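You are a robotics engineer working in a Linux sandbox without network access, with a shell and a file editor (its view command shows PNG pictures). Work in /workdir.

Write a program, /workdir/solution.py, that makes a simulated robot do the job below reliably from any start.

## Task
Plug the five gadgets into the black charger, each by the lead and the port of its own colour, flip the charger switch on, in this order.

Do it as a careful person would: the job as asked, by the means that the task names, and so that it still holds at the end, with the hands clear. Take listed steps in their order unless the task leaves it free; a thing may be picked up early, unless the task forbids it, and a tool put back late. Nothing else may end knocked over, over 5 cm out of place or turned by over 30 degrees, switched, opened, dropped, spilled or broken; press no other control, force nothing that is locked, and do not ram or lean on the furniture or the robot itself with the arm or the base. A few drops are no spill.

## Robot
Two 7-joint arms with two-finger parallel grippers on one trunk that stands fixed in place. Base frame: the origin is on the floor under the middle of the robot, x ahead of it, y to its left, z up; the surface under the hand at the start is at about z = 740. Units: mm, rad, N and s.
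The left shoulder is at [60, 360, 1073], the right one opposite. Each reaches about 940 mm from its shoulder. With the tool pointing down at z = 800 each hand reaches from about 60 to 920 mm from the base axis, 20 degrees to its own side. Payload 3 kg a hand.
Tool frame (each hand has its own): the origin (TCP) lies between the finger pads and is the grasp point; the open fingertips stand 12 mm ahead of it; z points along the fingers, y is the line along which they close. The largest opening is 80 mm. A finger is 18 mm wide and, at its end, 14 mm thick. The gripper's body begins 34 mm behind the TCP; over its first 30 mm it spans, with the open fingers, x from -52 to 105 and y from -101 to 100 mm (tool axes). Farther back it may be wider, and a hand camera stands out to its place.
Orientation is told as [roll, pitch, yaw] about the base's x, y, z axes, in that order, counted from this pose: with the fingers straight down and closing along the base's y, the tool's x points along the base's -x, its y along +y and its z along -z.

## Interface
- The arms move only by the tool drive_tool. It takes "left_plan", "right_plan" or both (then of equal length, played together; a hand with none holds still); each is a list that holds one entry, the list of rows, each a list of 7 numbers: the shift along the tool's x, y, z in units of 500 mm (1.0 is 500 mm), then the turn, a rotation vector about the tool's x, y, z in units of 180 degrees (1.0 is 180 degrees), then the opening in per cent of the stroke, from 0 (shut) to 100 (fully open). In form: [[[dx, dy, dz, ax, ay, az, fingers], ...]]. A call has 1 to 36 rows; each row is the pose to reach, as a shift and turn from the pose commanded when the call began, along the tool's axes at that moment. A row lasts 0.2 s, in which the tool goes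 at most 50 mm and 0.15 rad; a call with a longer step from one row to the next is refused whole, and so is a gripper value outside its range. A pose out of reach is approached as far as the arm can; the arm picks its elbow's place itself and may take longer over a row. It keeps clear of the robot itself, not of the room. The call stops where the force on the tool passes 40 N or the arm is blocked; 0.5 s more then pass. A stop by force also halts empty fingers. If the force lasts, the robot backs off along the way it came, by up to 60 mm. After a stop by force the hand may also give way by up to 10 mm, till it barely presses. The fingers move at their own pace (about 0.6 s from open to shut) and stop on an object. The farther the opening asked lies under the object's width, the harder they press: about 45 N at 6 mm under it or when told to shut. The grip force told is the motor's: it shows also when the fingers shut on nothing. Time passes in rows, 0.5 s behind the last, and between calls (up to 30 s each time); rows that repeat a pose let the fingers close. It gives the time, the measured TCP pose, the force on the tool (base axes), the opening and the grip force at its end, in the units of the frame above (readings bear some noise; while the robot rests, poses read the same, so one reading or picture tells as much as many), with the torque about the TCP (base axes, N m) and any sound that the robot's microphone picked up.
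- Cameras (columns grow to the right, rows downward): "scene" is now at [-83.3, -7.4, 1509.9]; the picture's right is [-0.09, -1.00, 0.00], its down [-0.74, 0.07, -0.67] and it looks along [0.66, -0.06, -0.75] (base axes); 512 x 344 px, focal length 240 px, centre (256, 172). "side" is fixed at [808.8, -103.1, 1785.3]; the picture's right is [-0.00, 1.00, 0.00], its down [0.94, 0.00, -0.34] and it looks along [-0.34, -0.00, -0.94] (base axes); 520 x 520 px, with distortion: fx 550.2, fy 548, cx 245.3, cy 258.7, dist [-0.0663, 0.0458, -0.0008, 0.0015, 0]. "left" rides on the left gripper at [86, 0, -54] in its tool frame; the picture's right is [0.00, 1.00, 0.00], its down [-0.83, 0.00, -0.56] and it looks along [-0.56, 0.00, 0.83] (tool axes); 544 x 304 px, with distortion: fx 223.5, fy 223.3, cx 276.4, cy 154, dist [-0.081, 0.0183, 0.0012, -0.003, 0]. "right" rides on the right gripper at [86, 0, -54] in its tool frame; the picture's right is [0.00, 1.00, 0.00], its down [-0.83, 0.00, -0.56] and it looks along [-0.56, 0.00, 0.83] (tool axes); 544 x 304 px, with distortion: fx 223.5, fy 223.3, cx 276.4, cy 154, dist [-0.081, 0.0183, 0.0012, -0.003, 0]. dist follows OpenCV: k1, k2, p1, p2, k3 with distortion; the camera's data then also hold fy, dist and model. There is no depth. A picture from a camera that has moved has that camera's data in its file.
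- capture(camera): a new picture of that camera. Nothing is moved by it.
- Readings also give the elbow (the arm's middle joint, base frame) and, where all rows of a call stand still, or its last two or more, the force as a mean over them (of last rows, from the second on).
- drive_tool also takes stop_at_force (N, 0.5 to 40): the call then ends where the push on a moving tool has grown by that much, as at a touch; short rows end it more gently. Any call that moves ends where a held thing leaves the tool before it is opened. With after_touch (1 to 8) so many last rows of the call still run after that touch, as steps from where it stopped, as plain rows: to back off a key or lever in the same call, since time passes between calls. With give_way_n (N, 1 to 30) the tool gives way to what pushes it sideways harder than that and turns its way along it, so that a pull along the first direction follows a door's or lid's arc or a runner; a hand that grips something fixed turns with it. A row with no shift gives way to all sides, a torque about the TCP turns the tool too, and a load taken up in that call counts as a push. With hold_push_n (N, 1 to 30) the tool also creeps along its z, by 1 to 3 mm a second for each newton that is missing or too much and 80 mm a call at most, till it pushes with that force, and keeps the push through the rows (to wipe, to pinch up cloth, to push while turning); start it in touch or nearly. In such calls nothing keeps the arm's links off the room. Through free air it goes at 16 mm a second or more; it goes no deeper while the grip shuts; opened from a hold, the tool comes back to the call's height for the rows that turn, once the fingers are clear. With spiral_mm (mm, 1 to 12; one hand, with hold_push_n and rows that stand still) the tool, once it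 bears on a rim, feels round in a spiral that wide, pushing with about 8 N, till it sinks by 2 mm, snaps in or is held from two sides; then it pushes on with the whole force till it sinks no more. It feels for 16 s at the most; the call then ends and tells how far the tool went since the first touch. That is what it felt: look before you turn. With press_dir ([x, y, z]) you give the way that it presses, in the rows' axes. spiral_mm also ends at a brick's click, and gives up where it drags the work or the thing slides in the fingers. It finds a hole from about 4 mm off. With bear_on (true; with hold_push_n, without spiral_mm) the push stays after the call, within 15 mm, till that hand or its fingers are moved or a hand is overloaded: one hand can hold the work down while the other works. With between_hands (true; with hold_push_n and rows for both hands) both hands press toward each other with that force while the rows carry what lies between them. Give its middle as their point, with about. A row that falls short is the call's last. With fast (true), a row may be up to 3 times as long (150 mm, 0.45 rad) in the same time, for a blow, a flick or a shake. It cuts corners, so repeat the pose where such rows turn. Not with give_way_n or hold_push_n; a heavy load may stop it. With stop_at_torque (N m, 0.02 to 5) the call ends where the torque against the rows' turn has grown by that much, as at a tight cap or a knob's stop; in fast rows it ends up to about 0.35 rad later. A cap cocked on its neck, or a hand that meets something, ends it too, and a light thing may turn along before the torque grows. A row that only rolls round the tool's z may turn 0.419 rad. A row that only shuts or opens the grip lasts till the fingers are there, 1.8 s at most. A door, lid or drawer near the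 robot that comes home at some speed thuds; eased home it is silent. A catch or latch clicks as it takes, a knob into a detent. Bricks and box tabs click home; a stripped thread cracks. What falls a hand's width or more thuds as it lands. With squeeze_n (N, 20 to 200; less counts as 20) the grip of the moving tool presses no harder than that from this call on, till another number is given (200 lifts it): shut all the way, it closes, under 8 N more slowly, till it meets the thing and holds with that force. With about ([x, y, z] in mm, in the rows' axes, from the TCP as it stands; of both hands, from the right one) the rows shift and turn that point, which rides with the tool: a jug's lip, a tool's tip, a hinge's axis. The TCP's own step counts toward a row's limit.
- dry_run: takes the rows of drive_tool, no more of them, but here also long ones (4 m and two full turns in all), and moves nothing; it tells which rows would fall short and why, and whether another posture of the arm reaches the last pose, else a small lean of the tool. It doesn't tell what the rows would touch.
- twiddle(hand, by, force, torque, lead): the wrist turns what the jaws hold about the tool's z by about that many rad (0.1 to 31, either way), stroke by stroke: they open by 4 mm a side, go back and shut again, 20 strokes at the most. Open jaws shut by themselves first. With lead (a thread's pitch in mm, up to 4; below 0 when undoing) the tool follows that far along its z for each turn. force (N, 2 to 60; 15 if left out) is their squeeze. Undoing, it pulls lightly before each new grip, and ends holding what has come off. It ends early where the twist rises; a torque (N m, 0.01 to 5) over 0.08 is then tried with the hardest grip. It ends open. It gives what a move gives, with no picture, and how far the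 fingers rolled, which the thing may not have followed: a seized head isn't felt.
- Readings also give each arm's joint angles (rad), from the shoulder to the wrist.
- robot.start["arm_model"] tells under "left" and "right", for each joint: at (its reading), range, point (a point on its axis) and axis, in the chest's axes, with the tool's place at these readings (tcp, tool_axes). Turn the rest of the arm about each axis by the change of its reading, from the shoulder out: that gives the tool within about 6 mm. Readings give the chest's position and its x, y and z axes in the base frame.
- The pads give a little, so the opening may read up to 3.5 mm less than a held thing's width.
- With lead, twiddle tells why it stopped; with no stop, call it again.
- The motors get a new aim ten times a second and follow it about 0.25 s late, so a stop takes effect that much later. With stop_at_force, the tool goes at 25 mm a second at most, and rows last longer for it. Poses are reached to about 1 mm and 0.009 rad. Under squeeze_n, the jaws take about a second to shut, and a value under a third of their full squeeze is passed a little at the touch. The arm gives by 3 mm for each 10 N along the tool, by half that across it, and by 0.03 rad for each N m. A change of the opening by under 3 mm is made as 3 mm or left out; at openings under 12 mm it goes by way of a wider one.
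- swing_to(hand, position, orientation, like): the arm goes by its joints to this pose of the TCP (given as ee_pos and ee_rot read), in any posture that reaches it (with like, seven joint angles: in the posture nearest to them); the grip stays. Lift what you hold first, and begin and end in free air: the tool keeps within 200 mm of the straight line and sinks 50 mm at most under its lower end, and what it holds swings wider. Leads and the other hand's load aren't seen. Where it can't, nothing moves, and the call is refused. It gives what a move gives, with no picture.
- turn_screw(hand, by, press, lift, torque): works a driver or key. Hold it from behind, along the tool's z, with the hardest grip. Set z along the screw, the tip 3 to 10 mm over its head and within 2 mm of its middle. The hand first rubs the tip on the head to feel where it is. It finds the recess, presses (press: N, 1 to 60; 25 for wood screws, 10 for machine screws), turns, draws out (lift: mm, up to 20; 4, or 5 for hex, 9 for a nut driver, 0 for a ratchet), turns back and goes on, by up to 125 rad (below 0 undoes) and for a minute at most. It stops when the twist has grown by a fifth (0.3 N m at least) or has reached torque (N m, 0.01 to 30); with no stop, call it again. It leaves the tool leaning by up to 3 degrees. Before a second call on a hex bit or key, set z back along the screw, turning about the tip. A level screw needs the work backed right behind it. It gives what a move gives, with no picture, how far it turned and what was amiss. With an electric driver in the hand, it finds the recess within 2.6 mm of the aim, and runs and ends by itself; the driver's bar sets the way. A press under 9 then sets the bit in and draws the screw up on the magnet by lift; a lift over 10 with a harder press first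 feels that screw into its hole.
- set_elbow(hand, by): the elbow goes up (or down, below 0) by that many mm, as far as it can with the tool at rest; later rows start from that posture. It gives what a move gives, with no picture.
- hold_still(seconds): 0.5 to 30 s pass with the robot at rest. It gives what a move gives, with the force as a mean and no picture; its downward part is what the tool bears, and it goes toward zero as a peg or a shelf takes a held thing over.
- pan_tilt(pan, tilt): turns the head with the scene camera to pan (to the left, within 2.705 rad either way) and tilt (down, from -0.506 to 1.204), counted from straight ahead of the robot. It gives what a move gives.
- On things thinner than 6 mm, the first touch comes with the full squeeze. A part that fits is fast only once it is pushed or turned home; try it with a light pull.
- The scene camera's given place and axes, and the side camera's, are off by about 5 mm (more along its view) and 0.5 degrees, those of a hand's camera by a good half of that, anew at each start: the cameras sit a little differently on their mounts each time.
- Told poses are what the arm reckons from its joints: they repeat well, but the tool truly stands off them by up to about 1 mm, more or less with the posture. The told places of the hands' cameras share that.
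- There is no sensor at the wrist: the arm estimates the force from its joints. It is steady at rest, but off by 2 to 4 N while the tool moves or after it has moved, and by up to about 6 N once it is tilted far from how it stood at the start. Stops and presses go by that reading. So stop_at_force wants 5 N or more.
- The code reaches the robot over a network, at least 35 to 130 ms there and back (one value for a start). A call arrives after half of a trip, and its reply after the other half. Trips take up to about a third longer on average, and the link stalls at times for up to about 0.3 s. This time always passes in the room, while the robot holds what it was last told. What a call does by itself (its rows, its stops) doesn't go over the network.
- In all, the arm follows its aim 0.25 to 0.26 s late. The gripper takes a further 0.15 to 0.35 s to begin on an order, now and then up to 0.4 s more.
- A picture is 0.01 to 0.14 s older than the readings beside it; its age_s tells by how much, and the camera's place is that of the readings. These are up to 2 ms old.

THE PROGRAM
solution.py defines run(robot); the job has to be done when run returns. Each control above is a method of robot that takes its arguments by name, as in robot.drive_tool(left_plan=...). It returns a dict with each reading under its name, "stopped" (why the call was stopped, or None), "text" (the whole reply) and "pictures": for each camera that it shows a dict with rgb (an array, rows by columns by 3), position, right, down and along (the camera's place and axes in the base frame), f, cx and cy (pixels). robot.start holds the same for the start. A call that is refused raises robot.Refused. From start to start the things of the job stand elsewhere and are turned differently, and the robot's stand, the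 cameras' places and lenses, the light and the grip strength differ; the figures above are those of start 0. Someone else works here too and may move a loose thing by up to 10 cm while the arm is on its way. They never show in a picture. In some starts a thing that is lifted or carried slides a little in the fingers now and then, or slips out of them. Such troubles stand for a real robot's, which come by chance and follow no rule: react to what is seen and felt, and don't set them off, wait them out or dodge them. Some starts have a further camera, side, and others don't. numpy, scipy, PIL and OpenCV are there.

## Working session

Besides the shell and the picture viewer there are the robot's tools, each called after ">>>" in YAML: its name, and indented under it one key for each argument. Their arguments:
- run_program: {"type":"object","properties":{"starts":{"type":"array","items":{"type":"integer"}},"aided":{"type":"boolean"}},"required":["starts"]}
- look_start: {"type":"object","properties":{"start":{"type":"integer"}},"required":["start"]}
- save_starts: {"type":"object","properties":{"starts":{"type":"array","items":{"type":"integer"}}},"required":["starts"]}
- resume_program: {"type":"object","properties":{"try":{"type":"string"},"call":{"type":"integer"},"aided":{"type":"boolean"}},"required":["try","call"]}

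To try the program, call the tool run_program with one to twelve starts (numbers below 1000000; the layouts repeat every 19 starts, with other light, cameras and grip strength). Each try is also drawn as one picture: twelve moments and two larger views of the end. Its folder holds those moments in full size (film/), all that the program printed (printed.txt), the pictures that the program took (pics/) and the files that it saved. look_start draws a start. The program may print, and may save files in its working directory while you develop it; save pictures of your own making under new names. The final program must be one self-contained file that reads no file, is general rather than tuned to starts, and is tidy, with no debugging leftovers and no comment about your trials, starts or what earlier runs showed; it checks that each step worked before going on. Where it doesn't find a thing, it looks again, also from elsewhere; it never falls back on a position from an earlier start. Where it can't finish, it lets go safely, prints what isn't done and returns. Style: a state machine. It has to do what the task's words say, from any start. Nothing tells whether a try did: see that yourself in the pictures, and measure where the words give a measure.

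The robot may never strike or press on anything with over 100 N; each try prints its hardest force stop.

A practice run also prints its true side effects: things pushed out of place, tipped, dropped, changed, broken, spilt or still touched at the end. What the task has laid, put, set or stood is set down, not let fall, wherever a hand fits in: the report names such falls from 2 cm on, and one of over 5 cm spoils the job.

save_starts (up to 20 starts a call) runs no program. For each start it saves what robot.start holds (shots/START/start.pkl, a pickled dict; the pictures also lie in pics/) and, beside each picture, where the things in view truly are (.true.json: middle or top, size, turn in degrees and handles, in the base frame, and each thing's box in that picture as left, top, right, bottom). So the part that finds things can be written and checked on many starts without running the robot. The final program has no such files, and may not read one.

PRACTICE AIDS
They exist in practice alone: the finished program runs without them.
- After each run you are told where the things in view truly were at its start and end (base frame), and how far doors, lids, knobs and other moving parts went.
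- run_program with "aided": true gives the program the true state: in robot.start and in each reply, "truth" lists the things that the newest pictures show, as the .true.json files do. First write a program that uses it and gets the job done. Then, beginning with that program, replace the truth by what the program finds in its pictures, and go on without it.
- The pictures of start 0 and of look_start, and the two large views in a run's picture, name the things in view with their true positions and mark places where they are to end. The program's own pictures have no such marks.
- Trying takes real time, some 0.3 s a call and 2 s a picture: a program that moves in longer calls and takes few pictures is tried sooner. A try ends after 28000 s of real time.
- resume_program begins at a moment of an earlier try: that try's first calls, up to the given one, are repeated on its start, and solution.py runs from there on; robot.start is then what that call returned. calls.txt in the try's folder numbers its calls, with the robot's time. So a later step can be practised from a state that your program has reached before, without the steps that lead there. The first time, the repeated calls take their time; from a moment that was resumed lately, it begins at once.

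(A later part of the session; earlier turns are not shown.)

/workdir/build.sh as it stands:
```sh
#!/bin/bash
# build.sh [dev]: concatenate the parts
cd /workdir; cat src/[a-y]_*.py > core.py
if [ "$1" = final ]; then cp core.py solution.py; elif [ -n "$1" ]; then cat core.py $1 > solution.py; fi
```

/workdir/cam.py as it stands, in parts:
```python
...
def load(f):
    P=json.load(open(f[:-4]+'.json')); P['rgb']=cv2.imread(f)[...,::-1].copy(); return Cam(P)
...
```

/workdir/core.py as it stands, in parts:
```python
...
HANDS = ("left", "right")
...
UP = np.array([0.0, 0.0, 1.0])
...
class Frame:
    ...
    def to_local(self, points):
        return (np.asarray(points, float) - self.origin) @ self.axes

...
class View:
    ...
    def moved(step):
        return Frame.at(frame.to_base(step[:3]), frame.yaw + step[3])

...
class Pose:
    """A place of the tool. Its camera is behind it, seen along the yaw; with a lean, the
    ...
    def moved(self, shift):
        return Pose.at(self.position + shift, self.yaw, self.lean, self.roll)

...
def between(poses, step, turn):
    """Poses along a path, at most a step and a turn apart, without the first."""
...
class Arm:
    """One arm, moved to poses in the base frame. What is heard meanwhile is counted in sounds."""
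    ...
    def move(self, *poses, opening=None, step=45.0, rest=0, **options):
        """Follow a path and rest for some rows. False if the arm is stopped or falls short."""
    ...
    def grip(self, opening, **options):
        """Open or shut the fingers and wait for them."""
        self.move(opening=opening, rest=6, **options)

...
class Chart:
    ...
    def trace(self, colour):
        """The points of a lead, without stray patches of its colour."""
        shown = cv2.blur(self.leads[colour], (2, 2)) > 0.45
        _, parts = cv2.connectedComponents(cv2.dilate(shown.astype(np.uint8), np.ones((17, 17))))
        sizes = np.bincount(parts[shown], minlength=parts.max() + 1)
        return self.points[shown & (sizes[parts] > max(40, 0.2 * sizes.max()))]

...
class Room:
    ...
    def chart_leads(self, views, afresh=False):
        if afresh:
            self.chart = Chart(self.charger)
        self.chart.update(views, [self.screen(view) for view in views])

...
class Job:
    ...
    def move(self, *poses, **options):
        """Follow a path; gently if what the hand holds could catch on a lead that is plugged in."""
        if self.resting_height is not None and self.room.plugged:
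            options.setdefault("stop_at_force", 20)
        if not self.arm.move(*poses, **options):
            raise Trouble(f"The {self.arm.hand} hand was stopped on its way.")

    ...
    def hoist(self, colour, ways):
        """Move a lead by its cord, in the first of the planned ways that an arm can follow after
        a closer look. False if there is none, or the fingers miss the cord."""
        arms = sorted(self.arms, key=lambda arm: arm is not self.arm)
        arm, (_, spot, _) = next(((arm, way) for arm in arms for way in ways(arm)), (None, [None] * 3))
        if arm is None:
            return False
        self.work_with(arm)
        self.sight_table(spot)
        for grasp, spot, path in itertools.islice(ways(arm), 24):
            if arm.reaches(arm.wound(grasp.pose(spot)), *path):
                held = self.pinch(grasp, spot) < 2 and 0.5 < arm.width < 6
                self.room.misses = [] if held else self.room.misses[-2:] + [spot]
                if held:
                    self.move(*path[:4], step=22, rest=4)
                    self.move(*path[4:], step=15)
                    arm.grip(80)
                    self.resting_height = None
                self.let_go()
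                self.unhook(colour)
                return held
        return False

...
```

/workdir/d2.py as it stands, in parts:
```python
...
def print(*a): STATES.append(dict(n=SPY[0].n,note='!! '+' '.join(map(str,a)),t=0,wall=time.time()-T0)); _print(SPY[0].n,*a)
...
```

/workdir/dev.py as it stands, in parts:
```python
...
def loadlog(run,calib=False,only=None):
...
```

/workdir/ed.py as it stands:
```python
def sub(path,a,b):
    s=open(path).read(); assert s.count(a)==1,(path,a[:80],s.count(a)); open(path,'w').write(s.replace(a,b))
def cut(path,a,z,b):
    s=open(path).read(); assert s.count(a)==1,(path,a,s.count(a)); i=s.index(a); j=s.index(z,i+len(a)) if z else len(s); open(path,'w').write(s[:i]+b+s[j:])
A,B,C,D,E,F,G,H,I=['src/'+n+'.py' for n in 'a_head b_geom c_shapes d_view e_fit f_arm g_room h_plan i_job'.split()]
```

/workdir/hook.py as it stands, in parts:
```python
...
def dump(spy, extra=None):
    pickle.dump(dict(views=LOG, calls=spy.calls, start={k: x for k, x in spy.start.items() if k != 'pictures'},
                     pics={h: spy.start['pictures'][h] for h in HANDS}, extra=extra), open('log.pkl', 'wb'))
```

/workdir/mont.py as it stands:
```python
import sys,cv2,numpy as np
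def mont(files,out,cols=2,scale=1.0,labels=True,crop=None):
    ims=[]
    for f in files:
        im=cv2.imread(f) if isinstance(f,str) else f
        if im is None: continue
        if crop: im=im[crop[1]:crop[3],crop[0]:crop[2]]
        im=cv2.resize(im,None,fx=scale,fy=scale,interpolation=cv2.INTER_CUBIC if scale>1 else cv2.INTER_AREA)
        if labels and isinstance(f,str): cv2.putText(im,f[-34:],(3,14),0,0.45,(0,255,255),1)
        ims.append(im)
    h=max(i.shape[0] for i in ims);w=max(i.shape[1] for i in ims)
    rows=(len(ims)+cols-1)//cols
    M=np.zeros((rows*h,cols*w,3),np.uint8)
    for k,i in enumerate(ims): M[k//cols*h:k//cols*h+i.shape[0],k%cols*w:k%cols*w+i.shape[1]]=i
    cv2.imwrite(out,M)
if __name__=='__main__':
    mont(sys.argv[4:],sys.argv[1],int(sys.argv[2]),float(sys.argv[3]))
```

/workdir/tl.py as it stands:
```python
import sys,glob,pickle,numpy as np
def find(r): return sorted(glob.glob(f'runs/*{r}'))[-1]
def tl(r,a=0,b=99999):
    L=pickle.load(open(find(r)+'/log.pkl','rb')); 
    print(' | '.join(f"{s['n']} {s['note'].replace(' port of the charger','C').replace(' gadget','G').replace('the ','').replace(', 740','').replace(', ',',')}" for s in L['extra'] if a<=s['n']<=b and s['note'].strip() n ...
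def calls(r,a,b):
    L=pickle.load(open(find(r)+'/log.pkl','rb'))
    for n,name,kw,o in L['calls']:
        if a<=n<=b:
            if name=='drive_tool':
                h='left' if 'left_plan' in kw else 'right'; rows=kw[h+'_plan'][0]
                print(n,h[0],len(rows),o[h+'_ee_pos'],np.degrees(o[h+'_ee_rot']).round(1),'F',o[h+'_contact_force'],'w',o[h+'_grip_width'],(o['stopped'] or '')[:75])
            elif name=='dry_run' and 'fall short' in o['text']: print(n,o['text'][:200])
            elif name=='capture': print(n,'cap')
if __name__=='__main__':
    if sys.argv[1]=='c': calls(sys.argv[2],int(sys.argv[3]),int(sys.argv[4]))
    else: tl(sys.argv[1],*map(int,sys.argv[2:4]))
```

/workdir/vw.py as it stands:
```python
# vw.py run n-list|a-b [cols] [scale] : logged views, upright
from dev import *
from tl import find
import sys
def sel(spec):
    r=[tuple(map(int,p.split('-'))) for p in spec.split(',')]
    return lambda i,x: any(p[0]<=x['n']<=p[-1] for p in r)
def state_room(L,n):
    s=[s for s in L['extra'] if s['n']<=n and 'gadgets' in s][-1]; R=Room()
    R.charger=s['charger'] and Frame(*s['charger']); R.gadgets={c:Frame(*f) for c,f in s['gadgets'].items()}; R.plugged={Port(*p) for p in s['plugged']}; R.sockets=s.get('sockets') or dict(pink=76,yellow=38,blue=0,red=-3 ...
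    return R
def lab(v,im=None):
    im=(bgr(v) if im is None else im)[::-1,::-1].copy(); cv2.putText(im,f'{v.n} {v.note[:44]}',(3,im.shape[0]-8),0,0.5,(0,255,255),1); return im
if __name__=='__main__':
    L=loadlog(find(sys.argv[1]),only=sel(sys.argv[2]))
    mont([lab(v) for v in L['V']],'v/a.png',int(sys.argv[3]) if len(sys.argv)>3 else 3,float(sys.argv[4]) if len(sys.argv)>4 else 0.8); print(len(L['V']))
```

View /workdir/v/a.png

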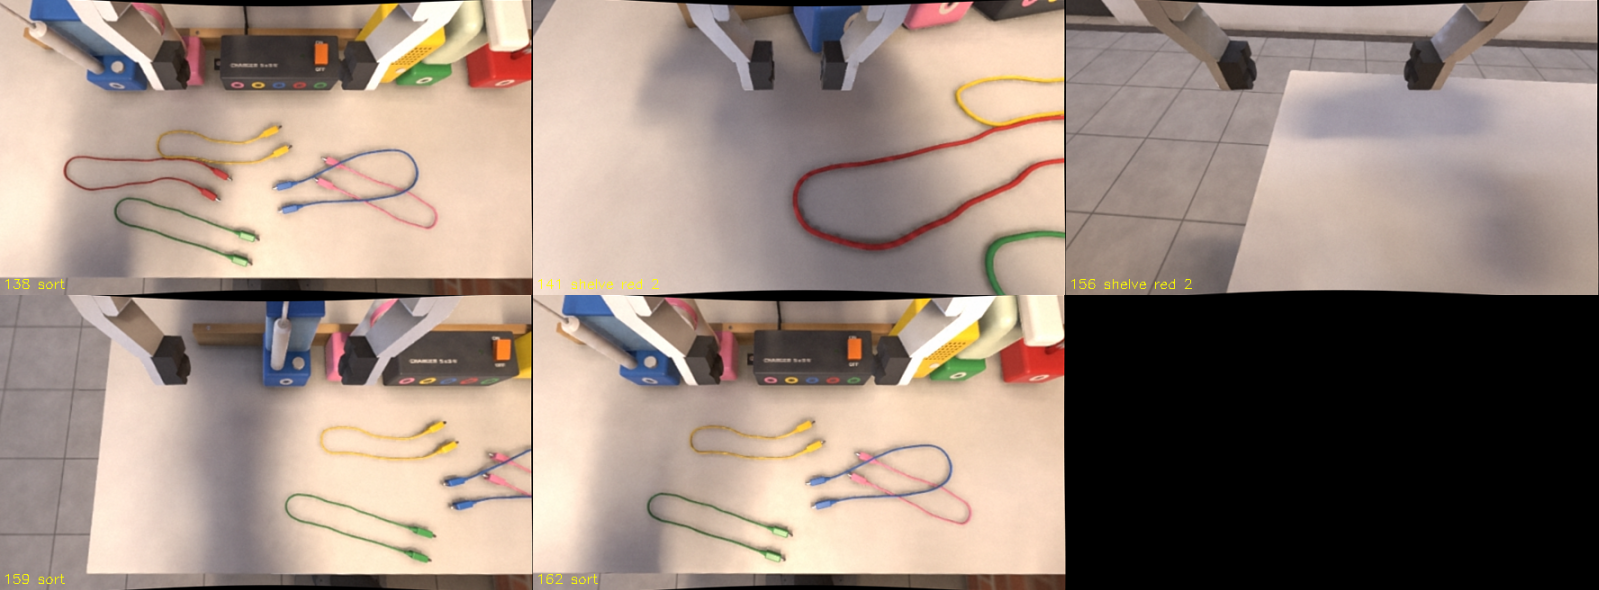

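```bash
cd /workdir && cat x2.py | head -70; cat src/f_arm.py; sed -n 55,82p src/c_shapes.py; sed -n 140,160p runs/029_start1065/calls.txt | cut -c1-160
```

```text
def bench_ways(arm, plan, colour, plugs, lane, off, variant, info):
    room = plan.room
    half, plugs = HALF_LEAD[colour] + 13, [p.origin for p in plugs]
    points, runs = plan.runs(colour, plugs)
    end = np.mean(plugs, axis=0)
    for spot, run in plan.cord_spots(colour, points, runs, half - off, 30 if off else 130):
        d = abs(half - run); length = half + d + 15
        inside = np.sign(spot.to_local(points.mean(axis=0))[1])
        goal = lane.shifted(turn=-90 * inside)
        if variant in "BC":
            near = np.linalg.norm(points - spot.origin, axis=1) < 20
            down = -np.sign(np.cov(spot.to_local(points[near])[:, 0], runs[near])[0, 1])
            s = -inside * down
            goal = lane.shifted(max(0, d - 20), s * min(d, 21), s * 90 * max(0, 1 - d / 40) + 180 * (down < 0))
        def arc(pose, foot):
            return [pose.moved((1 - np.cos(angle)) * (foot - pose.position) * [1, 1, 0] + np.sin(angle) * (length + spare) * UP)
                    for angle, spare in zip(np.radians([25, 55, 90]), (-30, -15, 35))]
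        def hangs_clear(start, stop):
            pts = np.linspace((start.position + stop.position) / 2, stop.position, 12)
            return all(room.clearance(pts * [1, 1, 0] + (room.table + z) * UP, 45) > 0 for z in (45, 120, 195))
        w = heading(lane.yaw)
        for grasp in CORD_GRASPS if plan.plug_sights(arm, spot) else ():
            first, last = (arm.wound(grasp.pose(frame)) for frame in (spot, goal))
            if abs(first.yaw - last.yaw) > 170 or not plan.can_take(arm, grasp, spot):
                continue
            ups = [arc(first, spot.origin + share * (end - spot.origin)) for share in (0.9, 0.5, 0.1)]
            for r in (1.0, 0.85, 0.7, 0.55):
                if variant == "B":
                    dn = [last.moved(r * (half - d + 60) * w + (length + 35) * UP), last.moved(r * (half - d + 15) * w + (half - d + 10) * UP)]
                else:
                    dn = [last.moved(r * length * w + (length + 35) * UP), last.moved(r * length * w + (length - 10) * UP)]
                dn.append(last.moved(15 * UP))
                path = next((up + dn for up in ups if plan.fits(arm, dn, 80, 3) and hangs_clear(up[-1], dn[0]) and plan.fits(arm, [first] + up + dn, 0, 3)), None)
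                if path:
                    info[:] = [round(d), r]
                    yield grasp, spot, path
                    break

def bench(self):
    if self.unsorted:
        return self.sort
    room, plan = self.room, self.plan
    k = int(abs(room.charger.x + room.charger.y) // 25)
    todo = [(v, off) for off in (55, 90) for v in "ABC"]
    for arm, colour in ((self.arms[1], "blue"), (self.arms[0], room.queue[2])):
        for variant, off in todo:
            for o, vr in ((off, variant), (0, "A")):
                try:
                    self.work_with(arm)
                    NOTE[0] = "sort"
                    plugs = room.loose_plugs(self.overview(), colour)
                    info, n = [], self.robot.n
                    NOTE[0] = "bench"
                    ok = bool(plugs) and self.hoist(colour, partial(bench_ways, plan=plan, colour=colour, plugs=plugs, lane=room.lane(colour), off=o, variant=vr, info=info))
                    STATES.append(dict(n=self.robot.n, note=f"bench {colour} {vr} {o} {int(ok)} {info}", t=0, wall=0, lane=astuple(room.lane(colour))))
                except Trouble as t:
                    print(t); self.let_go()
        NOTE[0] = "sort"; self.overview()
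    return None
Job.choose = bench
Job.identify = lambda self: self.choose
_uh = Job.unhook
def unhook(self, colour):
    n = self.robot.n; _uh(self, colour)
    if self.robot.n > n + 1: print("unhooked", colour, self.robot.n - n)
Job.unhook = unhook


# --------------------------------------------------------------------------- arms

FINGERS_DOWN = np.diag([-1.0, 1.0, -1.0])
SHOULDER, UPPER_ARM, FOREARM, REACH = np.array([60.0, 360.0, 1073.0]), 326.6, 392.8, 716.0
PLAIN_POSTURE = [0.0, 0.3, 0.0, 1.8, 0.0, 1.1, 0.0]


@dataclass(frozen=True)
class Pose:
    """A place of the tool. Its camera is behind it, seen along the yaw; with a lean, the
    fingers point forward as well as down, and with a roll to the left."""
    x: float
    y: float
    z: float
    yaw: float = 0.0
    lean: float = 0.0
    roll: float = 0.0

    @classmethod
    def at(cls, point, yaw=0.0, lean=0.0, roll=0.0):
        return cls(*map(float, point), float(yaw), float(lean), float(roll))

    @cached_property
    def position(self):
        return np.array([self.x, self.y, self.z])

    @cached_property
    def rotation(self):
        return Rotation.from_euler("ZYX", [self.yaw, -self.lean, self.roll],
                                   degrees=True).as_matrix() @ FINGERS_DOWN

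    def moved(self, shift):
        return Pose.at(self.position + shift, self.yaw, self.lean, self.roll)

    def at_least(self, height):
        return replace(self, z=max(self.z, height))


def between(poses, step, turn):
    """Poses along a path, at most a step and a turn apart, without the first."""
    path = []
    for start, end in zip(poses, poses[1:]):
        first, change = np.array(astuple(start)), np.subtract(astuple(end), astuple(start))
        count = int(np.ceil(max(np.linalg.norm(change[:3]) / step,
                                np.abs(change[3:]).sum() / turn, 1e-6)))
        path += [Pose(*(first + change * (k + 1) / count)) for k in range(count)]
    return path


@lru_cache
def hand_points(opening):
    """The hand's surface in the tool frame: first the fingers, then all the rest."""
    fingers = np.vstack([np.vstack([corners, (corners[:8] + corners[8:]) / 2])
                         for corners in finger_solids(opening)])
    camera = [(x, y, z) for y in (-14, 0, 14) for x, z in (
        (96, -47), (77, -60), (108, -66), (89, -79), (86, -53), (102, -56), (70, -71), (70, -85),
        (55, -77), (55, -91), (40, -83), (40, -97))]
    return fingers, np.vstack([surface((-21, 21, -101, 101, -100, -34)), camera,
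                               surface((-31, 31, -96, 96, -165, -100), 16),
                               surface((-52, -30, -18, 18, -81, -45))])


class Arm:
    """One arm, moved to poses in the base frame. What is heard meanwhile is counted in sounds."""

    def __init__(self, robot, hand, sounds):
        self.robot, self.hand = robot, hand
        self.side = 1 if hand == "left" else -1
        self.shoulder = SHOULDER * [1, self.side, 1]
        self.reading, self.sounds = robot.start, sounds
        self.aim = Pose(0, 0, 0)
        self.aim = self.measured
        self.opening = self.width
        self.camera = Camera(robot.start["pictures"][hand], self.aim)

    def note(self, reading):
        self.reading = reading
        self.sounds.update((reading.get("heard") or "").replace(",", " ").split())

    def read(self, name):
        return np.array(self.reading[f"{self.hand}_{name}"], float)

    @property
    def measured(self):
        roll, pitch, yaw = np.degrees(self.read("ee_rot"))
        return Pose.at(self.read("ee_pos"), self.aim.yaw + wrap(yaw - self.aim.yaw), -pitch, roll)

    @property
    def width(self):
        return float(self.read("grip_width"))

    @property
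    def force(self):
        return self.read("contact_force")

    def middle_yaw(self, pose):
        """The yaw at which the wrist is in the middle of its range, at the place of a pose."""
        return np.degrees(np.arctan2(pose.y - self.shoulder[1], pose.x - self.shoulder[0])) - 45 * self.side

    def twist(self, pose):
        return wrap(pose.yaw - self.middle_yaw(pose))

    def wound(self, pose):
        """The pose with its yaw counted within the wrist's range."""
        return replace(pose, yaw=self.middle_yaw(pose) + self.twist(pose))

    def wrist(self, pose):
        axis = pose.rotation[:, 2]
        flange = pose.position - 207 * axis
        inward = self.shoulder - flange
        inward -= axis * (inward @ axis)
        return flange + 88 * inward / np.linalg.norm(inward)

    def stretch(self, pose):
        return np.linalg.norm(self.wrist(pose) - self.shoulder) / REACH

    def strain(self, pose):
        """How near a pose is to the end of the arm's or the wrist's range; over 1 is beyond."""
        return max(self.stretch(pose), abs(self.twist(pose)) / 158)

    def bend(self, pose):
        """How far the tool is bent in from the line of the forearm, with the elbow up."""
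        line = self.wrist(pose) - self.shoulder
        length = np.linalg.norm(line)
        cosine = (length ** 2 + FOREARM ** 2 - UPPER_ARM ** 2) / (2 * length * FOREARM)
        return np.degrees(np.arccos(line @ pose.rotation[:, 2] / length) - np.arccos(min(cosine, 1)))

    @property
    def elbow_aside(self):
        """How far the elbow is from the upright plane through the shoulder and the wrist."""
        normal = np.cross(UP, self.wrist(self.aim) - self.shoulder)
        return abs((self.read("elbow") - self.shoulder) @ normal) / np.linalg.norm(normal)

    def raise_elbow(self, by):
        self.note(self.robot.set_elbow(hand=self.hand, by=by))

    @property
    def contortion(self):
        """The largest turn of the joints that roll the arm about its length, in rad."""
        return np.abs(self.read("joint angles")[[0, 2, 4]]).max()

    def swing_to(self, pose):
        """Go to a pose by the joints, ending in the plain posture."""
        self.note(self.robot.swing_to(
            hand=self.hand, position=pose.position.tolist(), like=PLAIN_POSTURE,
            orientation=np.radians([pose.roll, -pose.lean, pose.yaw]).tolist()))
        self.aim = pose
        self.reckon()

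    def balls(self, pose, opening, fingers=True):
        """Centres and radii of balls that outline the hand, the wrist and the forearm."""
        tips, rest = hand_points(round(opening))
        points = (np.vstack([tips, rest]) if fingers else rest) @ pose.rotation.T + pose.position
        wrist = self.wrist(pose)
        forearm = self.shoulder + 250 * UP - wrist
        thick = ([pose.position - back * pose.rotation[:, 2] for back in (140, 175, 210)]
                 + [wrist + length * forearm / np.linalg.norm(forearm) for length in (0, 60, 130)])
        return np.vstack([points, thick]), np.r_[np.zeros(len(points)), 50, 55, 55, 70, 70, 70]

    def plan(self, path):
        """The rows for a path. Past half a turn, they go on turning the same way."""
        axes, turn, rows = self.aim.rotation, np.zeros(3), []
        for pose in path:
            short = Rotation.from_matrix(axes.T @ pose.rotation).as_rotvec() / np.pi
            long = short * (1 - 2 / max(np.linalg.norm(short), 1e-6))
            turn = short if np.linalg.norm(short - turn) <= np.linalg.norm(long - turn) else long
            rows.append(np.r_[(pose.position - self.aim.position) @ axes / 500, turn,
                              np.clip(self.opening / 0.8, 0, 100)].tolist())
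        return {f"{self.hand}_plan": [rows]}

    def reaches(self, *poses):
        """Whether the arm could follow a path from where it is."""
        path = between((self.aim,) + poses, 250, 40)
        try:
            return "fall short" not in self.robot.dry_run(**self.plan(path))["text"]
        except self.robot.Refused:
            return False

    def move(self, *poses, opening=None, step=45.0, rest=0, **options):
        """Follow a path and rest for some rows. False if the arm is stopped or falls short."""
        if opening is not None:
            self.opening = opening
        path = between((self.aim,) + poses, step, min(8.0, step / 3))
        path += [poses[-1] if poses else self.aim] * rest
        for first in range(0, len(path), 22):
            part = path[first:first + 22]
            self.note(self.robot.drive_tool(**self.plan(part), **options))
            self.aim = part[-1]
            if self.reading["stopped"] or "out of reach" in self.reading["text"] or self.lag > 14:
                self.aim = self.measured
                return False
        return True

    @property
    def lag(self):
        return float(np.linalg.norm(self.aim.position - self.measured.position))

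    def reckon(self):
        """At rest in free air, correct the aim on record by the measured pose."""
        share = 1.0 if self.lag > 1.5 else 0.4
        self.aim = Pose(*np.average([astuple(self.aim), astuple(self.measured)], axis=0,
                                    weights=[1 - share, share]))

    def press(self, start, direction, lead, limit):
        """Push along the line from a pose, never aiming more than a lead ahead of the tool, till
        it gets no farther or passes a limit. Returns how far along the line it is."""
        before, depth = -np.inf, (self.measured.position - start.position) @ direction
        while before + 0.3 < depth < limit:
            self.move(start.moved((depth + lead) * direction), step=2, rest=1)
            before, depth = depth, (self.measured.position - start.position) @ direction
        return float(depth)

    def grip(self, opening, **options):
        """Open or shut the fingers and wait for them."""
        self.move(opening=opening, rest=6, **options)

    def look(self):
        picture = self.robot.capture(camera=self.hand)["pictures"][self.hand]
        return View(self.camera, picture, self.width)
                    (37, 0, 160), 34, (0,), -1),
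    "red": Gadget(78, 78, 45, ((33, 47, -7, 7, 45, 100), (33, 47, -49, 49, 122, 174),
                               (33, 47, -42, 42, 106, 190), (33, 47, -26, 26, 99, 197)),
                  (40, 0, 183), 12, (90, 55, 125, 40, 140), -1),
}


# How far the bend of a lead that lies doubled is from its plugs.
HALF_LEAD = {"pink": 211, "blue": 260, "yellow": 234, "red": 294, "green": 245}

# The lanes in which the leads wait for their turn, by the side of their gadgets: the u and v of
# the bend in the charger's frame, and the way the plugs point. They are filled from the outside
# and emptied from the inside, so that no lead ever has to be drawn from under another.
LANES = {-1: ((-295, 555, 4), (-300, 452, 8), (-305, 345, 13)),
         1: ((-295, -295, 48), (-300, -58, 25))}

# The leads that wait on the right, where the cords of all the others will come to lie.
FIRST_LEADS = ("pink", "blue")


def finger_solids(opening):
    solids = []
    for side in (-1, 1):
        def slab(half, near, far, z):
            return box(-half, half, side * (opening / 2 + near), side * (opening / 2 + far), z, z)
        solids += [np.vstack([slab(9, 0, 14, 10), slab(9, 0, 15, -6)]),
                   np.vstack([slab(9, 7, 17, -5), slab(11, 17, 28, -34)])]
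    return solids
140 206.7 s drive_tool
141 206.8 s capture
142 207.2 s dry_run
143 207.3 s dry_run
144 209.2 s drive_tool
145 210.4 s drive_tool
146 213.8 s drive_tool
147 214.6 s drive_tool
148 216.7 s drive_tool
149 221.7 s drive_tool
150 226.8 s drive_tool
151 228.6 s drive_tool
152 233.6 s drive_tool
153 236.6 s drive_tool
154 239.3 s drive_tool
155 240.5 s drive_tool
156 240.6 s capture
157 240.7 s dry_run
158 245.1 s drive_tool
159 245.2 s capture
160 245.3 s dry_run
```

```bash
cd /workdir && cat > x3.py <<'E'

def run(robot):
    robot.start["pictures"] = {h: robot.capture(camera=h)["pictures"][h] for h in HANDS}
    arm = Arm(robot, "left", Counter()); arm.opening = 0
    robot.pan_tilt(pan=0.75, tilt=0.75)
    import pickle
    ims = []
    def snap():
        ims.append(robot.capture(camera="scene")["pictures"]["scene"]["rgb"])
    arm.move(Pose(505, 425, 890), Pose(497, 346, 1020), Pose(485.1, 209, 1123), Pose(702.3, 628.9, 1122, 94), step=22, rest=4); snap()
    for k, p in enumerate(between([arm.aim, Pose(702.3, 628.9, 1077, 94), Pose(367.4, 605, 767, 94)], 60, 10)):
        arm.move(p, step=15); snap()
    arm.grip(80); snap()
    arm.move(arm.aim.moved(45*UP), step=15); snap()
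    pickle.dump(ims, open("ims.pkl", "wb"))
E
./build.sh x3.py
```

```text
(no output)
```

>>> resume_program:
  try: "029_start1065"
  call: 148

```text
start 1065: the program ran to its end; ended at 248 s after 29 calls; force stops 0; side effects: none; picture: runs/030_start1065/film.png
truly, at the start (base frame, mm): green lead middle [412.0, 244.0, 742.0]; green plug middle [353.0, 119.0, 746.0], turned -107.0 degrees; green plug middle [393.0, 107.0, 746.0], turned -134.0 degrees; red lead middle [506.0, 322.0, 742.0]; red plug middle [465.0, 177.0, 746.0], turned -112.0 degrees; red plug middle [501.0, 156.0, 746.0], turned -164.0 degrees; yellow lead middle [549.0, 181.0, 742.0]; yellow plug middle [544.0, 46.0, 746.0], turned 83.0 degrees; yellow plug middle [581.0, 64.0, 746.0], turned -100.0 degrees; blue lead middle [494.0, -105.0, 746.0]; blue plug middle [440.0, 30.0, 746.0], turned -64.0 degrees; blue plug middle [481.0, 40.0, 746.0], turned 115.0 degrees; pink lead middle [455.0, -154.0, 742.0]; pink plug middle [485.0, -34.0, 746.0], turned -100.0 degrees; pink plug middle [523.0, -51.0, 746.0], turned 159.0 degrees; charger switch middle [707.0, -20.0, 797.0], turned to -9.0 degrees (shut -9.0, open 9.0)
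truly, at the end (base frame, mm): green lead middle [412.0, 244.0, 742.0]; green plug middle [353.0, 119.0, 746.0], turned -107.0 degrees; green plug middle [393.0, 107.0, 746.0], turned -134.0 degrees; red lead middle [488.0, 614.0, 742.0]; red plug middle [639.0, 593.0, 746.0], turned 143.0 degrees; red plug middle [656.0, 657.0, 746.0], turned 137.0 degrees; yellow lead middle [549.0, 181.0, 742.0]; yellow plug middle [544.0, 46.0, 746.0], turned 83.0 degrees; yellow plug middle [581.0, 64.0, 746.0], turned -100.0 degrees; blue lead middle [494.0, -105.0, 746.0]; blue plug middle [440.0, 30.0, 746.0], turned -64.0 degrees; blue plug middle [481.0, 40.0, 746.0], turned 115.0 degrees; pink lead middle [455.0, -154.0, 742.0]; pink plug middle [485.0, -34.0, 746.0], turned -100.0 degrees; pink plug middle [523.0, -51.0, 746.0], turned 159.0 degrees; charger switch middle [707.0, -20.0, 797.0], turned to -9.0 degrees (shut -9.0, open 9.0)
truly, parts that move: charger switch turns from -9 (shut) to 9 (open) degrees: -9 at the start, -9 to -9 on the way, -9 at the end
```

```bash
cd /workdir && python - <<'E'
import pickle,cv2,numpy as np
from dev import mont
ims=pickle.load(open('runs/030_start1065/ims.pkl','rb'))
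print(len(ims))
mont([np.ascontiguousarray(np.array(i)[60:344,60:452,::-1]) for i in ims],'v/a.png',4,1.0)
E
```

```text
12
```

View /workdir/v/a.png

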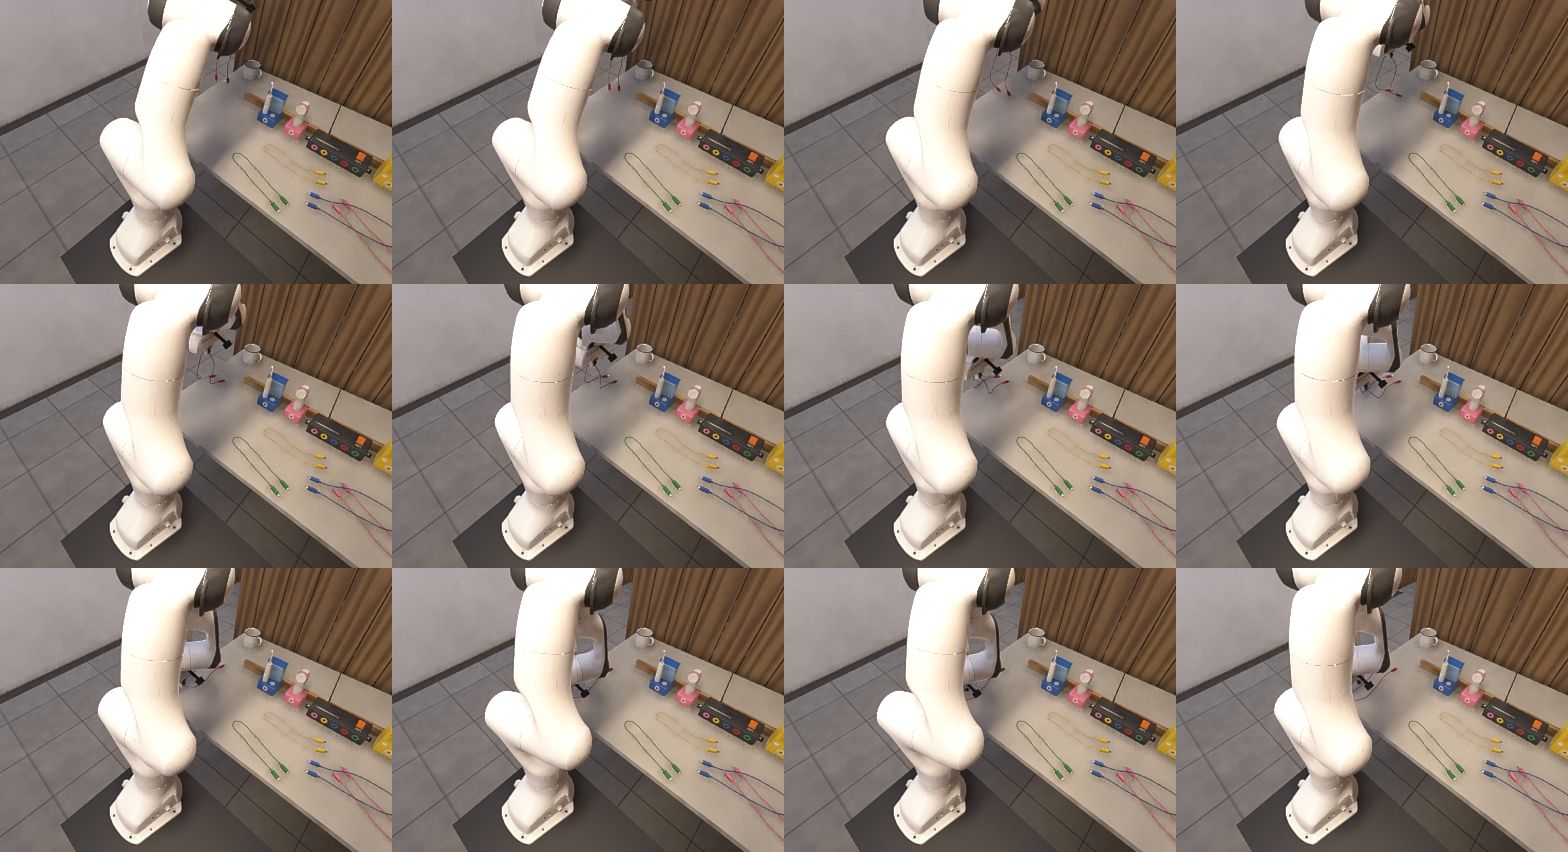

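```bash
cd /workdir && cat > x3.py <<'E'

def run(robot):
    import pickle, time
    robot.start["pictures"] = {h: robot.capture(camera=h)["pictures"][h] for h in HANDS}
    arm = Arm(robot, "left", Counter()); arm.opening = 0
    robot.pan_tilt(pan=0.75, tilt=0.75)
    ims = []
    def snaps(name):
        for k in range(8):
            r = robot.capture(camera="scene"); ims.append((name, r["t"], r["pictures"]["scene"]["rgb"])); time.sleep(0.06)
    a, b = Pose(485.1, 209, 1123), Pose(702.3, 628.9, 1122, 94)
    arm.move(Pose(505, 425, 890), Pose(497, 346, 1020), a, step=22)
    robot.hold_still(seconds=6)
    arm.move(b, step=20.5, rest=4); snaps("fast")
    robot.hold_still(seconds=5); snaps("later")
    arm.move(a, step=22, stop_at_force=20); arm.move(b, step=22, rest=4, stop_at_force=20); snaps("slow")
    pickle.dump(ims, open("ims.pkl", "wb"))
E
./build.sh x3.py
cat > t84.py <<'E'
from vw import *
for d in sorted(sum([glob.glob(f'runs/{r}_*') for r in sys.argv[1:]],[])):
    S=pickle.load(open(d+'/log.pkl','rb'))['extra']
    sh=[s for s in S if s['note'].startswith('shelve')]
    if not sh: continue
    c=sh[0]['note'].split()[1]; n=[s['n'] for s in S if s['n']>sh[0]['n'] and s['note'].startswith('sort')][0]
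    L=loadlog(d,only=lambda i,x:n<x['n']<=n+9 and x['note'].startswith('sort')); R=state_room(L,n); R.chart_leads(L['V'][:2],True)
    p=R.charger.to_local(R.chart.trace(c))
    print(d[5:],c,p[:,1].max().round() if len(p) else None,end=' | ')
E
timeout 500 python t84.py 024 029
```

```text
024_start1049 red 627.0 | 024_start1050 red 632.0 | 024_start1051 green 641.0 | 024_start1052 green 610.0 | 024_start1053 red 582.0 | 024_start1054 green 618.0 | 024_start1055 green 639.0 | 024_start1056 yellow 632.0 | 024_start1057 yellow 591.0 | 024_start1058 red 617.0 | 024_start1059 red 180.0 | 024_start1060 red 611.0 | 029_start1061 red 636.0 | 029_start1062 red 623.0 | 029_start1063 red 609.0 | 029_start1064 green 622.0 | 029_start1065 red None | 029_start1066 green 621.0 | 029_start1067 red 604.0 | 029_start1068 red 621.0 | 029_start1070 green 632.0 | 029_start1071 green 621.0 | 029_start1075 yellow 626.0 | 029_start1079 red 605.0 | 
```

>>> resume_program:
  try: "029_start1065"
  call: 148

```text
start 1065: the program crashed; ended at 237 s after 8 calls; force stops 0; side effects: charge red lead is still touched; picture: runs/031_start1065/film.png
truly, at the start (base frame, mm): green lead middle [412.0, 244.0, 742.0]; green plug middle [353.0, 119.0, 746.0], turned -107.0 degrees; green plug middle [393.0, 107.0, 746.0], turned -134.0 degrees; red lead middle [506.0, 322.0, 742.0]; red plug middle [465.0, 177.0, 746.0], turned -112.0 degrees; red plug middle [501.0, 156.0, 746.0], turned -164.0 degrees; yellow lead middle [549.0, 181.0, 742.0]; yellow plug middle [544.0, 46.0, 746.0], turned 83.0 degrees; yellow plug middle [581.0, 64.0, 746.0], turned -100.0 degrees; blue lead middle [494.0, -105.0, 746.0]; blue plug middle [440.0, 30.0, 746.0], turned -64.0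 degrees; blue plug middle [481.0, 40.0, 746.0], turned 115.0 degrees; pink lead middle [455.0, -154.0, 742.0]; pink plug middle [485.0, -34.0, 746.0], turned -100.0 degrees; pink plug middle [523.0, -51.0, 746.0], turned 159.0 degrees; charger switch middle [707.0, -20.0, 797.0], turned to -9.0 degrees (shut -9.0, open 9.0)
truly, at the end (base frame, mm): green lead middle [412.0, 244.0, 742.0]; green plug middle [353.0, 119.0, 746.0], turned -107.0 degrees; green plug middle [393.0, 107.0, 746.0], turned -134.0 degrees; red lead middle [697.0, 620.0, 988.0]; red plug middle [690.0, 576.0, 837.0], turned 4.0 degrees; red plug middle [689.0, 630.0, 819.0], turned 4.0 degrees; yellow lead middle [549.0, 181.0, 742.0]; yellow plug middle [544.0, 46.0, 746.0], turned 83.0 degrees; yellow plug middle [581.0, 64.0, 746.0], turned -100.0 degrees; blue lead middle [494.0, -105.0, 746.0]; blue plug middle [440.0, 30.0, 746.0], turned -64.0 degrees; blue plug middle [481.0, 40.0, 746.0], turned 115.0 degrees; pink lead middle [455.0, -154.0, 742.0]; pink plug middle [485.0, -34.0, 746.0], turned -100.0 degrees; pink plug middle [523.0, -51.0, 746.0], turned 159.0 degrees; charger switch middle [707.0, -20.0, 797.0], turned to -9.0 degrees (shut -9.0, open 9.0)
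truly, parts that move: charger switch turns from -9 (shut) to 9 (open) degrees: -9 at the start, -9 to -9 on the way, -9 at the end
Traceback (most recent call last):
  File "solution.py", line 2258, in run
    arm.move(b, step=20.5, rest=4); snaps("fast")
                                    ~~~~~^^^^^^^^
  File "solution.py", line 2254, in snaps
    r = robot.capture(camera="scene"); ims.append((name, r["t"], r["pictures"]["scene"]["rgb"])); time.sleep(0.06)
                                                         ~^^^^^
KeyError: 't'
```

```bash
cd /workdir && sed -i 's/ims.append((name, r\["t"\], /ims.append((name, k, /' x3.py && ./build.sh x3.py
```

```text
(no output)
```

>>> resume_program:
  try: "029_start1065"
  call: 148

```text
start 1065: the program ran to its end; ended at 287 s after 35 calls; force stops 0; side effects: charge red lead is still touched; picture: runs/032_start1065/film.png
truly, at the start (base frame, mm): green lead middle [412.0, 244.0, 742.0]; green plug middle [353.0, 119.0, 746.0], turned -107.0 degrees; green plug middle [393.0, 107.0, 746.0], turned -134.0 degrees; red lead middle [506.0, 322.0, 742.0]; red plug middle [465.0, 177.0, 746.0], turned -112.0 degrees; red plug middle [501.0, 156.0, 746.0], turned -164.0 degrees; yellow lead middle [549.0, 181.0, 742.0]; yellow plug middle [544.0, 46.0, 746.0], turned 83.0 degrees; yellow plug middle [581.0, 64.0, 746.0], turned -100.0 degrees; blue lead middle [494.0, -105.0, 746.0]; blue plug middle [440.0, 30.0, 746.0], turned -64.0 degrees; blue plug middle [481.0, 40.0, 746.0], turned 115.0 degrees; pink lead middle [455.0, -154.0, 742.0]; pink plug middle [485.0, -34.0, 746.0], turned -100.0 degrees; pink plug middle [523.0, -51.0, 746.0], turned 159.0 degrees; charger switch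 middle [707.0, -20.0, 797.0], turned to -9.0 degrees (shut -9.0, open 9.0)
truly, at the end (base frame, mm): green lead middle [412.0, 244.0, 742.0]; green plug middle [353.0, 119.0, 746.0], turned -107.0 degrees; green plug middle [393.0, 107.0, 746.0], turned -134.0 degrees; red lead middle [702.0, 628.0, 987.0]; red plug middle [704.0, 595.0, 835.0], turned 5.0 degrees; red plug middle [700.0, 652.0, 818.0], turned 5.0 degrees; yellow lead middle [549.0, 181.0, 742.0]; yellow plug middle [544.0, 46.0, 746.0], turned 83.0 degrees; yellow plug middle [581.0, 64.0, 746.0], turned -100.0 degrees; blue lead middle [494.0, -105.0, 746.0]; blue plug middle [440.0, 30.0, 746.0], turned -64.0 degrees; blue plug middle [481.0, 40.0, 746.0], turned 115.0 degrees; pink lead middle [455.0, -154.0, 742.0]; pink plug middle [485.0, -34.0, 746.0], turned -100.0 degrees; pink plug middle [523.0, -51.0, 746.0], turned 159.0 degrees; charger switch middle [707.0, -20.0, 797.0], turned to -9.0 degrees (shut -9.0, open 9.0)
truly, parts that move: charger switch turns from -9 (shut) to 9 (open) degrees: -9 at the start, -9 to -9 on the way, -9 at the end
```

```bash
cd /workdir && python - <<'E'
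import pickle,cv2,numpy as np,glob
from dev import mont
ims=pickle.load(open(sorted(glob.glob('runs/03*_start1065/ims.pkl'))[-1],'rb'))
out=[]
for n,k,i in ims:
    im=cv2.resize(np.ascontiguousarray(np.array(i)[85:165,250:320,::-1]),None,fx=2.5,fy=2.5,interpolation=cv2.INTER_CUBIC); cv2.putText(im,f'{n}{k}',(3,195),0,0.5,(0,255,255),1); out.append(im)
mont(out,'v/a.png',8,1.0)
E
```

```text
(no output)
```

View /workdir/v/a.png

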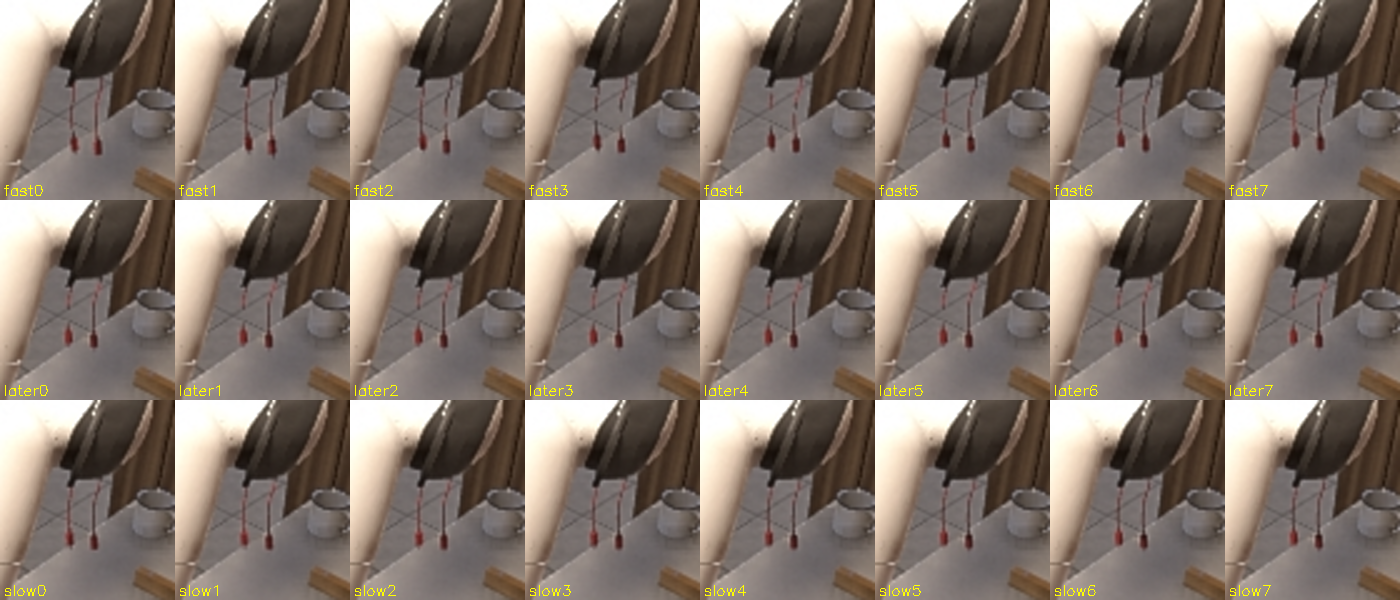

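```bash
cd /workdir && python - <<'E'
from ed import *
sub(C,"((-295, 555, 4), (-300, 452, 8), (-305, 345, 13))","((-295, 552, -2), (-300, 448, 5), (-305, 343, 12))")
sub(I,'''        """Follow a path; gently if what the hand holds could catch on a lead that is plugged in."""
        if self.resting_height is not None and self.room.plugged:
''','''        """Follow a path; gently if the hand holds something, which could swing or catch."""
        if self.resting_height is not None:
''')
sub(I,'''                    self.move(*path[:4], step=22, rest=4)
                    self.move(*path[4:], step=15)
''','''                    self.move(*path, step=22)
''')
E
./build.sh; python tl.py 029_start1061 560 1137 | cut -c1-2600; echo; python tl.py 029_start1063 620 760 | cut -c1-1200; timeout 300 python top.py 029_start1061 660-1000 4
```

```text
582 fetch green 2 | 607 pick greenC [517,-45,-76] left | 618 insert greenC [24,0,0,-5,1,0] | 649 pick greenG [450,-77,-62] right | 662 insert greenG [28,0,0,-8,1,0] | 694 fetch yellow 1 | 719 pick yellowC [482,-17,-87] left | 722 !! The fingers have no room at yellow plug. | 722 tow yellowC [483,-15,-87] | 743 pick yellowC [565,-148,-67] left | 754 lay yellowC [565,-146,-66] [15,0,0,-10,4,0] | 760 pick yellowC [553,-15,55] left | 774 lay yellowC [581,-11,23] [15,0,0,4,1,0] | 780 pick yellowC [493,15,55] left | 794 insert yellowC [24,0,0,-5,1,0] | 821 pick yellowG [571,19,-179] left | 836 !! The fingers didn't get yellow plug alone. | 836 tow yellowG [581,19,-8] | 847 !! The left hand was stopped on its way. | 847 recover  | 851 survey  | 888 !! A yellow plug is hard to get at. | 888 tow yellowG [625,23,-159] | 910 !! A yellow plug is hard to get at. | 910 tow yellowG [631,22,31] | 932 pick yellowG [619,-62,137] right | 945 lay yellowG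 [626,-66,-48] [15,10,0,-10,4,0] | 951 pick yellowG [568,-180,-55] right | 964 insert yellowG [28,0,0,-8,1,0] | 1000 fetch red 2 | 1025 pick redC [501,-2,-100] left | 1036 insert redC [24,0,0,-5,1,0] | 1063 pick redG [442,-38,-101] left | 1074 lay redG [444,-37,-100] [15,0,0,-3,1,0] | 1080 pick redG [509,-345,-55] right | 1095 insert redG [24,0,0,-5,1,0] | 1118 switch  | 1132 confirm  | 1137 !! All is plugged in and on. wall 4517

627 pick yellowG [433,-40,-75] left | 639 insert yellowG [28,0,0,-8,1,0] | 672 fetch red 2 | 686 !! The left hand was stopped on its way. | 686 recover  | 688 survey  | 726 fetch red 2 | 751 pick redC [459,27,-67] left wall 3615
8
```

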